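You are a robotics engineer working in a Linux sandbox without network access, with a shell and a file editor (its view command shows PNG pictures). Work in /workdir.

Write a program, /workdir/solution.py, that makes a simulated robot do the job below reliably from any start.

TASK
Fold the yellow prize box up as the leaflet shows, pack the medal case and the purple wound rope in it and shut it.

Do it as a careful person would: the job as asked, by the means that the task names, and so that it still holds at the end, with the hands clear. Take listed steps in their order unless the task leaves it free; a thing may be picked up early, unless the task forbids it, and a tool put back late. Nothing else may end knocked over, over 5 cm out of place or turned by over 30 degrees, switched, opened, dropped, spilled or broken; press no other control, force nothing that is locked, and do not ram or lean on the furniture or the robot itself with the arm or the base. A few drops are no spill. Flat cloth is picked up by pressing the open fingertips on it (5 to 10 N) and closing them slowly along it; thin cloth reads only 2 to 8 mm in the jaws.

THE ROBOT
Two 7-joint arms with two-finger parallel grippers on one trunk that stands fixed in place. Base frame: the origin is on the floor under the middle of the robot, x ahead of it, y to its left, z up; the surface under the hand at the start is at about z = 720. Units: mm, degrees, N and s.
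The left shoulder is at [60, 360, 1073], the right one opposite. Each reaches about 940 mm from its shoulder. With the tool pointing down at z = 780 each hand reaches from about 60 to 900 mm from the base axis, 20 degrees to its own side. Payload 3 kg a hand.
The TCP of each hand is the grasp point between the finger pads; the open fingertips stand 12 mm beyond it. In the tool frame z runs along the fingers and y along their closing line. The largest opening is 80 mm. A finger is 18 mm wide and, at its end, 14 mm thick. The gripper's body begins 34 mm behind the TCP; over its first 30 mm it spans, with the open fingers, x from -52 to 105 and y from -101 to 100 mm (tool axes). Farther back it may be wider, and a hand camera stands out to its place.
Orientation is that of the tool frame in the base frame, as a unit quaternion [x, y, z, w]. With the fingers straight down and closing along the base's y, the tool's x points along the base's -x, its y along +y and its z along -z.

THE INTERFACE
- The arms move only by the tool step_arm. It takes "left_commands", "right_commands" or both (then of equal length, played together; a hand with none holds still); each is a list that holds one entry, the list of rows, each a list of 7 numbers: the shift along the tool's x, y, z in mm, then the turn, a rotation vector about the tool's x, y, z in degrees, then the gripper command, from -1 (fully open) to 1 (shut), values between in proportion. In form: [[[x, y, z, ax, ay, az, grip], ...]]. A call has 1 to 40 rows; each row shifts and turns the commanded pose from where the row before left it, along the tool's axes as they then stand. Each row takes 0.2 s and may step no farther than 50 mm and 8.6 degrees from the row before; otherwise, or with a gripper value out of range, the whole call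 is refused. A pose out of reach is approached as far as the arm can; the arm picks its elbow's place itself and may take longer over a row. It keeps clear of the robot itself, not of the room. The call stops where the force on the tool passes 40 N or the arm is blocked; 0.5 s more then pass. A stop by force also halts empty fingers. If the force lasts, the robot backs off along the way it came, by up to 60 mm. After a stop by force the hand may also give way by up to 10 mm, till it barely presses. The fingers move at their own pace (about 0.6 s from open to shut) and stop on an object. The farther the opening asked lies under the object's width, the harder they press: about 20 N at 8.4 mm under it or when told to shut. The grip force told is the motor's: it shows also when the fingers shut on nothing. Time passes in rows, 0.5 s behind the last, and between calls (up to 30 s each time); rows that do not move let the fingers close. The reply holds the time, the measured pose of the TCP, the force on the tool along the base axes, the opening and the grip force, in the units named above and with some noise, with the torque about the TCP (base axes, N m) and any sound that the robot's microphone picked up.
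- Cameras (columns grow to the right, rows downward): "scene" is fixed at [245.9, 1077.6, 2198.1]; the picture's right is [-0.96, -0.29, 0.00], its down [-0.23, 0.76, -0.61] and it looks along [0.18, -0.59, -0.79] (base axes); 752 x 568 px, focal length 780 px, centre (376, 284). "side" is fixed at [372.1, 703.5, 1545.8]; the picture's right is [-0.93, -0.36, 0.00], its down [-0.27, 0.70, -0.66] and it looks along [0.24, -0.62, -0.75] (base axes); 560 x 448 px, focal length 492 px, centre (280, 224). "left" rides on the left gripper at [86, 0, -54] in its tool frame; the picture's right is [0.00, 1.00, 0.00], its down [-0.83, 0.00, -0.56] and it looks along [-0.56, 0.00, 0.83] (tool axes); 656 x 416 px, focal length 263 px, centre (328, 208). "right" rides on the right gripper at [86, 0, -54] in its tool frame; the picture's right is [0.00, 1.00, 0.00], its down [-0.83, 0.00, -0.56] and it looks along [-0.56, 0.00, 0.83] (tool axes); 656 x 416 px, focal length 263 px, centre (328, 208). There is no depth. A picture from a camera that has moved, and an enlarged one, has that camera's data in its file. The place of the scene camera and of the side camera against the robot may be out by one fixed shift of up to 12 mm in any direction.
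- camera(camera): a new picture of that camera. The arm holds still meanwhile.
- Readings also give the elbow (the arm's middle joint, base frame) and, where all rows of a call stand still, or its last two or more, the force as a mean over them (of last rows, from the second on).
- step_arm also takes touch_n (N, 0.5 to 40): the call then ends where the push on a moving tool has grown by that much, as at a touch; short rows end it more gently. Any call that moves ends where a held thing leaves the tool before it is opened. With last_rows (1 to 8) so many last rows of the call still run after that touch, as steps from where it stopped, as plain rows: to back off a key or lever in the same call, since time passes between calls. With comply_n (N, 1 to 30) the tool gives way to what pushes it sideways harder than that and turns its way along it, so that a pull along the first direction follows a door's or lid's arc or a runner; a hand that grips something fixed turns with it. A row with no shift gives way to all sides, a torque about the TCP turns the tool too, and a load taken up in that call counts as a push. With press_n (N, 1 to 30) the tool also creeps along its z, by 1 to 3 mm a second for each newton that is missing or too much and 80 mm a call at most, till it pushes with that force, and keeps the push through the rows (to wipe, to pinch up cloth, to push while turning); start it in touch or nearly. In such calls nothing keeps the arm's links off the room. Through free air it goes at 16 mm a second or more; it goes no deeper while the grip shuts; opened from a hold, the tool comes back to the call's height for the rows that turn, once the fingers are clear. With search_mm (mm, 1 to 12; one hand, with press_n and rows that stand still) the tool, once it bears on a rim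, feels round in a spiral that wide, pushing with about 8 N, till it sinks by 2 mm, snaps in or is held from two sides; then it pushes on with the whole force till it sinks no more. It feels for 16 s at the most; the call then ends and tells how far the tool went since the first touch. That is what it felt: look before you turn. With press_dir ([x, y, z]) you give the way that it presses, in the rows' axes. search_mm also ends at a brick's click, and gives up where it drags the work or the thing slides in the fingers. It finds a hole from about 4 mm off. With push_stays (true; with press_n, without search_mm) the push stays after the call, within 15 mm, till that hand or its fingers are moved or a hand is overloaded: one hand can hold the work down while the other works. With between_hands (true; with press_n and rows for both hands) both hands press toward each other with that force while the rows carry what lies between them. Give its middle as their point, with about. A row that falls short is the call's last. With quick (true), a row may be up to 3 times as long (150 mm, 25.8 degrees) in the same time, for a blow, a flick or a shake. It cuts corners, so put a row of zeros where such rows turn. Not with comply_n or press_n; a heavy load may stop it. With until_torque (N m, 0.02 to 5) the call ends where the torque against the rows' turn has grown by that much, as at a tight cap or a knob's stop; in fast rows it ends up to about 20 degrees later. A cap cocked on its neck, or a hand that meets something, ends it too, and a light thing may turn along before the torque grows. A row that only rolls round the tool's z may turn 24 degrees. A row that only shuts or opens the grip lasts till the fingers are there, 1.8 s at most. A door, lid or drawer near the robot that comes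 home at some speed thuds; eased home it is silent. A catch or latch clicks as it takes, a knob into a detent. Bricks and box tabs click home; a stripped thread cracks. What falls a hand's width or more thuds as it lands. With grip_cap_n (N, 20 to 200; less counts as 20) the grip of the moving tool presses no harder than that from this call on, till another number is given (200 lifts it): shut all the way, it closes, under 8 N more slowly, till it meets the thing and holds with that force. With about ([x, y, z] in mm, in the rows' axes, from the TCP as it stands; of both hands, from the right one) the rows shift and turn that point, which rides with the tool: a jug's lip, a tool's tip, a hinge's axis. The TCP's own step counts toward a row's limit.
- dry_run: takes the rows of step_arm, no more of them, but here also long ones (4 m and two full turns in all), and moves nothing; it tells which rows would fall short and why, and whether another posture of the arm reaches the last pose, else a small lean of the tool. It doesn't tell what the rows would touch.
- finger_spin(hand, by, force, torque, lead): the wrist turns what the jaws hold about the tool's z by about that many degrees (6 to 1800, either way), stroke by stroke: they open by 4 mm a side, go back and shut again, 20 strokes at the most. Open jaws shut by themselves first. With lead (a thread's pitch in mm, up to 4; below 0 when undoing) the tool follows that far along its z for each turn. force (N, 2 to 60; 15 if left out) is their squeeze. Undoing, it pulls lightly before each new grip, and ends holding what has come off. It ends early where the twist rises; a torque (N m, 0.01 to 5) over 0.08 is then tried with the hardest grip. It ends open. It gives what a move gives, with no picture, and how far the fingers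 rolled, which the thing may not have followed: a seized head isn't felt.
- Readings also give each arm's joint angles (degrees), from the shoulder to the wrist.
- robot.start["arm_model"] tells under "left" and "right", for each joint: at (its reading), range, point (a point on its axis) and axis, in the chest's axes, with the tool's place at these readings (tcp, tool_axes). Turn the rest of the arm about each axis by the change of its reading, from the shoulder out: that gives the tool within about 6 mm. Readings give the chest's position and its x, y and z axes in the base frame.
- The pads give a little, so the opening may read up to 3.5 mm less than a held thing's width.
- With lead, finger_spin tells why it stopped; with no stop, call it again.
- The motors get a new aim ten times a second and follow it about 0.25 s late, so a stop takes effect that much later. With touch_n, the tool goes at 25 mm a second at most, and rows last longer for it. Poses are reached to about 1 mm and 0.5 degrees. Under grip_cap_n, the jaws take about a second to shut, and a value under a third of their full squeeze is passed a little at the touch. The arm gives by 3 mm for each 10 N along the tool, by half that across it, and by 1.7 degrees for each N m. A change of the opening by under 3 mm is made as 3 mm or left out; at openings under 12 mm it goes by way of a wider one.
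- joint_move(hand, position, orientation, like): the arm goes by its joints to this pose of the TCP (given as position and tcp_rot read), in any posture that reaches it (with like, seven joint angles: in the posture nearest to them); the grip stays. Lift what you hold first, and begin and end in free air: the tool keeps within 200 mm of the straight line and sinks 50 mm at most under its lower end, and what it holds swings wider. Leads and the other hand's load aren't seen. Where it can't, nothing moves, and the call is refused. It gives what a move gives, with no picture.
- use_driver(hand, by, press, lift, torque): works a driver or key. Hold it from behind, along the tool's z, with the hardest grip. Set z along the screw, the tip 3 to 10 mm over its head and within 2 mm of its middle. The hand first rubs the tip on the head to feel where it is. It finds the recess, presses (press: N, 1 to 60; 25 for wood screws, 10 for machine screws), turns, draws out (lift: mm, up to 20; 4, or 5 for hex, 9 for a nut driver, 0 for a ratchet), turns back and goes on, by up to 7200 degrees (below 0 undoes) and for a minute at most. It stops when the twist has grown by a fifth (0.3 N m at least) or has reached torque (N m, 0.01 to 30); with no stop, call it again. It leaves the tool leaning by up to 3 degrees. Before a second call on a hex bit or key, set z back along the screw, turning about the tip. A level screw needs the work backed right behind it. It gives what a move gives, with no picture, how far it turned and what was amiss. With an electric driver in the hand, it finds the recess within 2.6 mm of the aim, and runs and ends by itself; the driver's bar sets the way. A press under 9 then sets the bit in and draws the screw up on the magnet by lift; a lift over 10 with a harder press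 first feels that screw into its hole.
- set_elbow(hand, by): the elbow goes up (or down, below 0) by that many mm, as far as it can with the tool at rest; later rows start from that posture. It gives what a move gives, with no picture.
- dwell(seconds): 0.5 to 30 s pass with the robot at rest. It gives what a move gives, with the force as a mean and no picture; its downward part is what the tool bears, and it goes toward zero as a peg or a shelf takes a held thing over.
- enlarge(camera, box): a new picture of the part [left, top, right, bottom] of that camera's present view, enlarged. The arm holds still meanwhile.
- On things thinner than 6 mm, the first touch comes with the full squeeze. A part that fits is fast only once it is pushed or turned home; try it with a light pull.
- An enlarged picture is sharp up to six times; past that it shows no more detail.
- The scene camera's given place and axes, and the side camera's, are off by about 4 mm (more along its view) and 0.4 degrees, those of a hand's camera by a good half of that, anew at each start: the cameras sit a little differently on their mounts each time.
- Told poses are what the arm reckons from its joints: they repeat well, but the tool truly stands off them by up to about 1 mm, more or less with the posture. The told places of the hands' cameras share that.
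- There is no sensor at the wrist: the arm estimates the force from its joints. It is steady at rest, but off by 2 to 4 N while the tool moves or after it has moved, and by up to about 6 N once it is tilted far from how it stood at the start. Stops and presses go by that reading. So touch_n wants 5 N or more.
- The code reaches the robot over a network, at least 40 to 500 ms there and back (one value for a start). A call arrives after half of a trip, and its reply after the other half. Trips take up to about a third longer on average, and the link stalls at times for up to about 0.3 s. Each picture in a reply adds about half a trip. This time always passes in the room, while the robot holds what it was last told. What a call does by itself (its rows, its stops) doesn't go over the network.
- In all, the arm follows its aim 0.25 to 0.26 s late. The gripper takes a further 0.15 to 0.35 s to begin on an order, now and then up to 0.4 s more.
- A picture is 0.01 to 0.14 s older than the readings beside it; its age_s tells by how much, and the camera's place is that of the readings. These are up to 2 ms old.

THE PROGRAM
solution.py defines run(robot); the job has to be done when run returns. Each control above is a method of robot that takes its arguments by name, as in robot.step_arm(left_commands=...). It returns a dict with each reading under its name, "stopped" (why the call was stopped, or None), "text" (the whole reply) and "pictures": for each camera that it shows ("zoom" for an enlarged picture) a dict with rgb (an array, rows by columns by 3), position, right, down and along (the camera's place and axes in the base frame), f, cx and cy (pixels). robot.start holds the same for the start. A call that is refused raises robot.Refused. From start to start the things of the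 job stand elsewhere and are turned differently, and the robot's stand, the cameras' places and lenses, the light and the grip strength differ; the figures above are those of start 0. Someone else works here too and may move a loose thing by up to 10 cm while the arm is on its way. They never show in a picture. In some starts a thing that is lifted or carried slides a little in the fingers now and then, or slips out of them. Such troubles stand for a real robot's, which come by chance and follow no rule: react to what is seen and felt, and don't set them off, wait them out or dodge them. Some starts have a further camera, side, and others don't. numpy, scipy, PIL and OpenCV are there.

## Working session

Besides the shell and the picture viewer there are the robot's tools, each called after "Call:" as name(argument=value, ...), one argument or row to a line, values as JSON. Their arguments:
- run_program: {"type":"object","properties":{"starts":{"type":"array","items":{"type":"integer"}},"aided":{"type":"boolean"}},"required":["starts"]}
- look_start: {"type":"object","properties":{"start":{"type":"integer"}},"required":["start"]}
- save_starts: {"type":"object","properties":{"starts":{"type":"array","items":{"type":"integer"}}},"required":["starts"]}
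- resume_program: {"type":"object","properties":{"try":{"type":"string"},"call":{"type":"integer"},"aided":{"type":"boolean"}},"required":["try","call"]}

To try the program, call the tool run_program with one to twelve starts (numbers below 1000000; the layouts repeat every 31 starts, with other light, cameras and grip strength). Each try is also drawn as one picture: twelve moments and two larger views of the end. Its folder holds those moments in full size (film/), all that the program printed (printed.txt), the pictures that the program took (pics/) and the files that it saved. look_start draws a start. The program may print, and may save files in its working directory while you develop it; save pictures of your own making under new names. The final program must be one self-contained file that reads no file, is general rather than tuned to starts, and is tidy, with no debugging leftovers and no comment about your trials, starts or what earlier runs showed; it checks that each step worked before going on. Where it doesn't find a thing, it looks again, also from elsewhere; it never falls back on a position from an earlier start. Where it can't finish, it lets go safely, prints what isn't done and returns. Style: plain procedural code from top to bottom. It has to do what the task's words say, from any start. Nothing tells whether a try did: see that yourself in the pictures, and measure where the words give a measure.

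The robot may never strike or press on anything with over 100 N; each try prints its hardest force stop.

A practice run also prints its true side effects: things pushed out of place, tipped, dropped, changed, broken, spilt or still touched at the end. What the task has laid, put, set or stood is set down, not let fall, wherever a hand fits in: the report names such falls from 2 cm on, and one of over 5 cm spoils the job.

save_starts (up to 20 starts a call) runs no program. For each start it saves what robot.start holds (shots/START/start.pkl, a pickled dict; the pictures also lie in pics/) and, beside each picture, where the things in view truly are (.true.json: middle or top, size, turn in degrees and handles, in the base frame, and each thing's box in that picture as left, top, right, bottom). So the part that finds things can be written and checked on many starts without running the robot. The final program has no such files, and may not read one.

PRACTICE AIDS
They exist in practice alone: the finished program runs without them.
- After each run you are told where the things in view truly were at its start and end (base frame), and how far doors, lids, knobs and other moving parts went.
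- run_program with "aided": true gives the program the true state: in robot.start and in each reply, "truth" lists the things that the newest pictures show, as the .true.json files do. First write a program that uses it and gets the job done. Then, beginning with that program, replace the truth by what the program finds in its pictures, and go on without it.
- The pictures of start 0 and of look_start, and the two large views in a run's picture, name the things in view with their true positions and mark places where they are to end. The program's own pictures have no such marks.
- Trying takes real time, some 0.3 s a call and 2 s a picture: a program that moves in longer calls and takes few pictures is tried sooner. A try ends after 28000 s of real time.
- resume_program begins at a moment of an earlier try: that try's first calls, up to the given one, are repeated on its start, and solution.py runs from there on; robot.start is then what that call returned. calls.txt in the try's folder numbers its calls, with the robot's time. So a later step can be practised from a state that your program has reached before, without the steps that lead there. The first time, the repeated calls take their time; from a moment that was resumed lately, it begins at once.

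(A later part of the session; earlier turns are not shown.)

```bash
cd /workdir; ls; ls dev; cat m; wc -l dev/*.py | tail -50
```

```text
__pycache__
dev
dump.py
geo.py
handshape.py
m
mk.sh
mo.py
mont.py
p1.py
p2.py
p3.py
pics
plan.py
rect.py
runs
shots
solution.py
start0
tfit.py
top.py
zz.py
chk.py
e1.py
e10.py
e11.py
e12.py
e13.py
e14.py
e15.py
e16.py
e17.py
e18.py
e19.py
e2.py
e20.py
e21.py
e22.py
e23.py
e24.py
e25.py
e26.py
e27.py
e28.py
e29.py
e3.py
e30.py
e4.py
e5.py
e6.py
e7.py
e8.py
e9.py
lib0.py
lib1.py
lib2.py
main.py
model.py
cat dev/lib0.py dev/lib1.py dev/model.py dev/chk.py dev/lib2.py dev/main.py "$@" > solution.py; python3 -m py_compile solution.py
   72 dev/chk.py
   17 dev/e1.py
   17 dev/e10.py
    9 dev/e11.py
   26 dev/e12.py
   26 dev/e13.py
   17 dev/e14.py
   21 dev/e15.py
   32 dev/e16.py
   15 dev/e17.py
    3 dev/e18.py
   18 dev/e19.py
   12 dev/e2.py
    8 dev/e20.py
   18 dev/e21.py
    6 dev/e22.py
   12 dev/e23.py
    6 dev/e24.py
   13 dev/e25.py
   33 dev/e26.py
   14 dev/e27.py
    8 dev/e28.py
   12 dev/e29.py
   35 dev/e3.py
   17 dev/e30.py
   20 dev/e4.py
   26 dev/e5.py
   14 dev/e6.py
   23 dev/e7.py
   27 dev/e8.py
   24 dev/e9.py
  112 dev/lib0.py
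   51 dev/lib1.py
  503 dev/lib2.py
    5 dev/main.py
   29 dev/model.py
 1301 total
```

```bash
cd /workdir; cat dev/lib0.py dev/lib1.py dev/model.py dev/chk.py dev/main.py
```

```text
import numpy as np, time
from scipy.spatial.transform import Rotation as Rot, Slerp
np.set_printoptions(precision=1,suppress=True,linewidth=200)
HANDS=('left','right')
S={}
def init(robot):
    S['robot']=robot; S['r']=robot.start; S['truth']={}
    for h in HANDS:
        sync(h); S[h+'g']=robot.start[h+'_gripper_width']
        if S[h+'g']<1.5: S[h+'g']=0
        if S[h+'g']>79: S[h+'g']=80
    note(robot.start)
def note(r):
    t=r.get('truth')
    if t:
        if isinstance(t,dict): t=t.get('things',t)
        for x in t: S['truth'][x['name'].replace('yellow prize box ','')]=x
def sync(h):
    S[h]=meas(h)
def meas(h):
    r=S['r']; return np.array(r[h+'_position'],float),Rot.from_quat(r[h+'_tcp_rot']).as_matrix()
def rz(a): return Rot.from_euler('z',a,degrees=True).as_matrix()
def rx(a): return Rot.from_euler('x',a,degrees=True).as_matrix()
def ry(a): return Rot.from_euler('y',a,degrees=True).as_matrix()
DOWN=np.diag([-1.,1,-1])
def ang(A,B): return np.degrees(Rot.from_matrix(A.T@B).magnitude())
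def split(h,R):
    z=R[:,2]; ax=np.cross([0,0,-1.],z); n=np.linalg.norm(ax)
    sw=ax/n*np.arctan2(n,-z[2]) if n>1e-9 else np.zeros(3)
    T=Rot.from_rotvec(-sw).as_matrix()@R@DOWN
    mid=65 if h=='right' else -65
    return np.array([*np.degrees(sw[:2]),(np.degrees(np.arctan2(T[1,0],T[0,0]))-mid+180)%360-180+mid])
def join(v): return Rot.from_rotvec([v[0],v[1],0],degrees=True).as_matrix()@rz(v[2])@DOWN
class Short(Exception): pass
def go(left=None,right=None,v=120,w=35,hold=0,quiet=False,**kw):
    """each: list of (p,R,opening) waypoints, same length for both hands"""
    way={h:x for h,x in (('left',left),('right',right)) if x is not None}
    way={h:(x if isinstance(x,list) else [x]) for h,x in way.items()}
    n=max(len(x) for x in way.values())
    cur={h:(S[h][0],S[h][1],S[h+'g']) for h in way}
    seq={h:[] for h in way}
    for i in range(n):
        nx={}
        for h,x in way.items():
            t=x[min(i,len(x)-1)]
            nx[h]=tuple(cur[h][k] if (k>=len(t) or t[k] is None) else t[k] for k in range(3))
        vv=min([x[min(i,len(x)-1)][3] for x in way.values() if len(x[min(i,len(x)-1)])>3] or [v])
        m=max(max(np.linalg.norm(nx[h][0]-cur[h][0])/(vv*.2),np.linalg.norm(split(h,cur[h][1])-split(h,nx[h][1]))/(w*.2)) for h in way)
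        m=max(1,int(np.ceil(m-1e-6)))
        for h in way:
            a,b=split(h,cur[h][1]),split(h,nx[h][1])
            for k in range(1,m+1):
                seq[h].append((cur[h][0]+(nx[h][0]-cur[h][0])*k/m,join(a+(b-a)*k/m),nx[h][2]))
        cur=nx
    if S.get('check',1): check(seq)
    for h in way: seq[h]+= [seq[h][-1]]*hold
    N=len(next(iter(seq.values())))
    for a in range(0,N,40):
        args={}
        for h in way:
            p,R=S[h]; rows=[]
            for q,Q,g in seq[h][a:a+40]:
                rows.append([*map(float,R.T@(q-p)),*map(float,Rot.from_matrix(R.T@Q).as_rotvec(degrees=True)),float(np.clip(1-g/40,-1,1))])
                p,R=q,Q
            S[h]=(p,R);S[h+'g']=g
            args[h+'_commands']=[rows]
        r=S['robot'].step_arm(**args,**kw); S['r']=r; note(r)
        for l in r['text'].split('\n'):
            if not l.startswith(('left_','right_','left joints','right joints','time_s','chest','stops so')) and l.strip(): print('   >>',l[:150])
        if not quiet: show(way)
        if r['stopped'] or kw.get('press_n'):
            for h in (HANDS if r['stopped'] else way): sync(h)
            if r['stopped']: break
    if r['stopped'] and not kw.get('touch_n'):
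        print('STOP',r['stopped'][:60])
        if not S.get('lax'): raise Short
    for h in way:
        p,R=meas(h)
        if np.linalg.norm(p-S[h][0])>14 or ang(R,S[h][1])>5:
            show(way); print(r['text']); raise Short
    return r
def show(hs=HANDS):
    r=S['r']; s=f"t={r['time_s']:.1f} "
    for h in hs:
        p,R=meas(h)
        s+=f"{h[0].upper()} {tip(h) if 'B' in S else p} e={S.get('B',np.eye(3)).T@(p-S[h][0])} a={ang(R,S[h][1]):.1f} F={S.get('B',np.eye(3)).T@r[h+'_force']} w={r[h+'_gripper_width']} | "
    print(s)
def look(c='scene'):
    r=S['robot'].camera(camera=c); note(r); return r
def boxframe():
    b=S['truth']['yellow prize box']
    c=np.array(b['centre'],float); c[2]=720
    return c,rz(b['yaw'])
def angles(c='scene'):
    S['truth']={k:v for k,v in S['truth'].items() if 'now' not in v}
    r=look(c)
    b=S['truth']['yellow prize box']
    print('  box',b['centre'],b['yaw'],b['tilt'],{k:v['now'] for k,v in sorted(S['truth'].items()) if 'now' in v and abs(v['now'])>0.5})
def proj(pic,P):
    d=np.asarray(P,float)-pic['position']; z=d@pic['along']
    return np.stack([pic['cx']+pic['f']*(d@pic['right'])/z,pic['cy']+pic['f']*(d@pic['down'])/z],-1)
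def zoom(c,P,mm):
    pic=S['robot'].start['pictures'].get(c) if c in('scene','side') else None
    if pic is None: pic=S.setdefault('cam'+c,None) if c in('scene','side') else None
    if pic is None:
        pic=look(c)['pictures'][c]; S['cam'+c]=pic
    u,v=proj(pic,P); s=pic['f']*mm/np.linalg.norm(P-pic['position'])
    H,Wd=pic['rgb'].shape[:2]
    b=[int(max(0,u-s*1.3)),int(max(0,v-s)),int(min(Wd,u+s*1.3)),int(min(H,v+s))]
    try:
        r=S['robot'].enlarge(camera=c,box=b); note(r); return r
    except Exception as e: print('zoom failed',e)
AX=np.array([[0,-1,0],[-1,0,0],[0,0,-1.]])
def sind(a): return np.sin(np.radians(a))
def cosd(a): return np.cos(np.radians(a))
def ori(yaw=0,lx=0,ly=0): return ry(lx)@rx(-ly)@rz(yaw)@AX
def frame():
    S['c'],S['B']=boxframe()
def P(x,y,z,O,g=None,h='right'):
    """fingertip middle at box coordinates"""
    R=S['B']@O
    return (S['c']+S['B']@np.array([x,y,z+S.get('dz',0.6)],float)-12*R[:,2],R,g)
def tip(h):
    p,R=meas(h); return S['B'].T@(p+12*R[:,2]-S['c'])-[0,0,S.get('dz',0.6)]
def G(h,way,**kw): return go(**{h:way},**kw)
def up(h,dz=60,**kw): G(h,(S[h][0]+[0,0,dz],),**kw)
def hold_down(h,x,y,O,g=80,f=15,z=90):
    G(h,[P(x,y,z,O,g),P(x,y,14,O,g)],quiet=True)
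    G(h,P(x,y,-5,O,g),touch_n=6,quiet=True)
    G(h,(None,),press_n=f,push_stays=True,hold=6,press_dir=list(map(float,S[h][1].T@[0,0,-1.])))
def ang_all(cams=('scene','side')):
    S['truth']={k:v for k,v in S['truth'].items() if 'now' not in v}
    for c in cams: look(c)
    b=S['truth']['yellow prize box']
    print('  box',b['centre'],b['yaw'],b['tilt'],{''.join(w[0] for w in k.split())+('2' if k=='left lid wing' or k=='right lid wing' else ''):v['now'] for k,v in sorted(S['truth'].items()) if 'now' in v and abs(v['now'])>0.5})
def slide_to(h,x,y,yaw):
    frame(); O=ori(0)
    hold_down(h,0,20,O,f=8)
    a=S['truth']['yellow prize box']['yaw']; c=S['c']; p,R=S[h]
    da=(yaw-a+180)%360-180
    way=[(c+(np.array([x,y,720])-c)*t+rz(da*t)@(p-c),rz(da*t)@R) for t in np.linspace(0,1,5)[1:]]
    G(h,way,v=60,w=20,press_n=8)
    up(h,80)
def lift(h,hinge,u,L,O,top=50,pre=1.5,z=70):
    hinge=np.array(hinge,float);u=np.array(u,float)
    at=lambda r,zz:P(*(hinge+u*r),zz,O,0)
    G(h,[at(L+24,z),at(L+24,10)],quiet=True)
    G(h,at(L+24,-5),touch_n=5,quiet=True)
    z0=tip(h)[2]+0.1
    G(h,at(L+24,z0),quiet=True)
    G(h,at(L+8,z0),touch_n=5,v=10,quiet=True)
    r0=(tip(h)[:2]-hinge)@u; print('edge',r0-L,z0)
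    G(h,[at(r0-L+(L-pre)*cosd(a),z0+(L-pre)*sind(a)) for a in (0,3,6,10,15,20,25,30,35,40,45,50,55,60) if a<=top],v=30,hold=10)
    G(h,at(L+24,L*sind(top)),quiet=True)
def fold(h,hinge,u,L,O,a0,a1,hold=25,back=70):
    hinge=np.array(hinge,float);u=np.array(u,float)
    at=lambda r,zz:P(*(hinge+u*r),zz,O,0)
    def arc(a):
        if a<=90: return at((L-1)*cosd(a)+1.4*sind(a)+14.3,max(1.5,1.4+L*sind(a)-10))
        return at((L-10)*cosd(a)+1.4*sind(a)+14.3,1.4+(L-10)*sind(a)-1.4*cosd(a))
    G(h,[at(L+24,max(1.5,1.4+L*sind(a0)-10))]+[arc(a) for a in np.arange(a0,a1+1,5)],v=60,hold=hold)
    ang_all(('scene',))
    G(h,[arc(a) for a in np.arange(a1,back-1,-5)]+[at(L+10,L)],v=80,quiet=True)
def _panels():
    P={'base':(None,(0,0),(0,1),[(-103.2,-55.5),(103.2,-55.5),(103.2,55.5),(-103.2,55.5)]),
       'front':('base',(0,-55.5),(0,-1),[(-100,-55.5),(-100,-122.3),(100,-122.3),(100,-55.5)]),
       'back':('base',(0,55.5),(0,1),[(-100,55.5),(100,55.5),(100,122.5),(-100,122.5)]),
       'lid':('back',(0,122.5),(0,1),[(-92,122.5),(92,122.5),(92,230.2),(-92,230.2)]),
       'tuck':('lid',(0,230.2),(0,1),[(-86.5,230.2),(86.5,230.2),(86.5,271),(81,285),(66.5,291),(-66.5,291),(-81,285),(-86.5,271)])}
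    for s,n in((1,'R'),(-1,'L')):
        m=lambda pts,t=1:[(s*x,t*y) for x,y in pts]
        ear=[(100,59),(145,59),(150,64),(150,106),(126,119),(100,120)]
        P['fear'+n]=('front',(s*100,0),(s,0),m(ear,-1))
        P['bear'+n]=('back',(s*100,0),(s,0),m(ear))
        P['outer'+n]=('base',(s*103.2,0),(s,0),m([(103.2,-55.5),(113,-57),(170.3,-57),(170.3,57),(113,57),(103.2,55.5)]))
        P['top'+n]=('outer'+n,(s*170.3,0),(s,0),m([(170.3,-53),(177.1,-53),(177.1,53),(170.3,53)]))
        P['inner'+n]=('top'+n,(s*177.1,0),(s,0),m([(177.1,-53),(240.5,-50),(240.5,50),(177.1,53)]))
        P['wing'+n]=('lid',(s*92,0),(s,0),m([(92,125),(100,125.5),(110,128.5),(126,139),(140,155),(149,170),(149,203),(92,222)]))
    return P
PANELS=_panels()
TN={'front wall':'front','back wall':'back','lid':'lid','tuck flap':'tuck'}
for _s,_n in(('right','R'),('left','L')):
    for _a,_b in(('front ear','fear'),('back ear','bear'),('outer wall','outer'),('wall top','top'),('inner wall','inner'),('lid wing','wing')): TN[_s+' '+_a]=_b+_n
def place(name,A):
    """rotation and shift that take a panel's flat points to the folded ones (box frame)"""
    par,h,u,_=PANELS[name]
    if par is None: return np.eye(3),np.zeros(3)
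    R0,t0=place(par,A)
    h=np.array([*h,1.4]); R=Rot.from_rotvec(np.radians(A.get(name,0))*np.array([u[1],-u[0],0.])).as_matrix()
    return R0@R,R0@(h-R@h)+t0
def on(name,A,x,y,z=1.4):
    R,t=place(name,A); return R@np.array([x,y,z],float)+t
import cv2
def samples(poly,s=3.):
    poly=np.array(poly,float);lo,hi=poly.min(0),poly.max(0)
    g=np.array([(x,y) for x in np.arange(lo[0],hi[0],s*2) for y in np.arange(lo[1],hi[1],s*2)])
    g=[p for p in g if cv2.pointPolygonTest(poly.astype('f4'),(float(p[0]),float(p[1])),False)>0]
    for a,b in zip(poly,np.roll(poly,-1,0)):
        n=int(np.linalg.norm(b-a)/s)+1; g+=[a+(b-a)*i/n for i in range(n)]
    return np.c_[np.array(g),np.full(len(g),1.4)]
SAM={n:samples(p[3]) for n,p in PANELS.items()}
def cloud(A,names=None):
    out=[];lab=[]
    for n in names or PANELS:
        R,t=place(n,A); out.append(SAM[n]@R.T+t); lab+=[n]*len(SAM[n])
    return np.vstack(out),np.array(lab)
from scipy.spatial import ConvexHull
def box(xs,ys,zs): return np.array([(x,y,z) for x in xs for y in ys for z in zs],float)
def cyl(r,z0,z1): return np.array([(r*cosd(a),r*sind(a),z) for a in range(0,360,30) for z in(z0,z1)])
_c={}
def parts(g):
    if g in _c: return _c[g]
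    Pp={}
    for s,n in((1,'+'),(-1,'-')):
        y=lambda *v:[s*(g/2+a) for a in v]
        Pp['pad'+n]=np.vstack([box((-9,9),y(0,14.5),(-5,9)),box((-6,6),y(0,14.5),(12,))])
        Pp['fing'+n]=np.vstack([box((-9,9),y(8,15),(-5,)),box((-10.5,10.5),y(18,26),(-22,))])
        Pp['carr'+n]=box((-10.5,10.5),y(9,26),(-22,-36))
    Pp['body']=np.vstack([box((-17,17),(-92,92),(-34,)),box((-21,21),(-102,102),(-44,)),box((-24,24),(-102,102),(-65,)),box((-29,29),(-96,96),(-100,)),box((-29,29),(-85,85),(-111,))])
    Pp['block']=box((-53,-30),(-17,17),(-45,-82))
    Pp['cam']=np.array([(x,y,z) for x,z in((96,-46),(111,-68),(91,-82),(76,-60)) for y in(-21,21)],float)
    Pp['brack']=np.array([(x,y,z) for x,z in((84,-68),(91,-82),(28,-95),(28,-86)) for y in(-12,12)],float)
    Pp['link7']=cyl(45,-111,-165)
    Pp['pilot']=box((-38,38),(-92,92),(-115,-150))
    Pp['link6']=cyl(50,-165,-270)
    _c[g]={k:(v,ConvexHull(v).equations) for k,v in Pp.items()}
    return _c[g]

_hp={}
def hpts(g):
    if g not in _hp:
        out=[]
        for k,(v,e) in parts(g).items():
            for s in ConvexHull(v).simplices:
                for w in [(a,b,4-a-b) for a in range(5) for b in range(5-a)]: out.append(np.array(w)/4@v[s])
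        _hp[g]=np.unique(np.round(out,1),axis=0)
    return _hp[g]
def gap(pose,pts,skip=()):
    p,R,g=pose; q=(pts-p)@R; best=(99,'',0)
    idx=np.nonzero(np.linalg.norm(q-[0,0,-110],axis=1)<220)[0]
    if not len(idx): return best
    for k,(v,e) in parts(round(g/4)*4).items():
        if k.rstrip('+-') in skip: continue
        d=(q[idx]@e[:,:3].T+e[:,3]).max(1); i=d.argmin()
        if d[i]<best[0]: best=(d[i],k,idx[i])
    return best
def handgap(a,b):
    x=gap(a,hpts(round(b[2]/4)*4)@b[1].T+b[0]); y=gap(b,hpts(round(a[2]/4)*4)@a[1].T+a[0])
    return min(x[0],y[0]),x[1],y[1]
def check(seq):
    N=len(next(iter(seq.values()))); worst=(99,); wc=(99,)
    if 'A' in S:
        pts,lab=cloud(S['A'],[n for n in PANELS if n not in S.get('moving',())]); pts=pts@S['B'].T+S['c']
    for i in sorted({*range(0,N,2),N-1}):
        cur={h:seq[h][i] if h in seq else (*S[h],S[h+'g']) for h in HANDS}
        d=handgap(cur['left'],cur['right'])
        if d[0]<worst[0]: worst=(*d,i)
        if 'A' in S:
            for h in seq:
                c=gap(cur[h],pts,('pad','fing'))
                if c[0]<wc[0]: wc=(c[0],h,c[1],lab[c[2]],i)
    if worst[0]<6: print(f'  HANDS {worst[0]:.0f}',*worst[1:],'of',N)
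    if wc[0]<4: print(f'  CARD {wc[0]-1.4:.0f}',*wc[1:],'of',N)
    if worst[0]<-3: raise Short
def run(robot):
    init(robot)
    try: job(robot)
    except Short:
        state(tag='FAILED')
```

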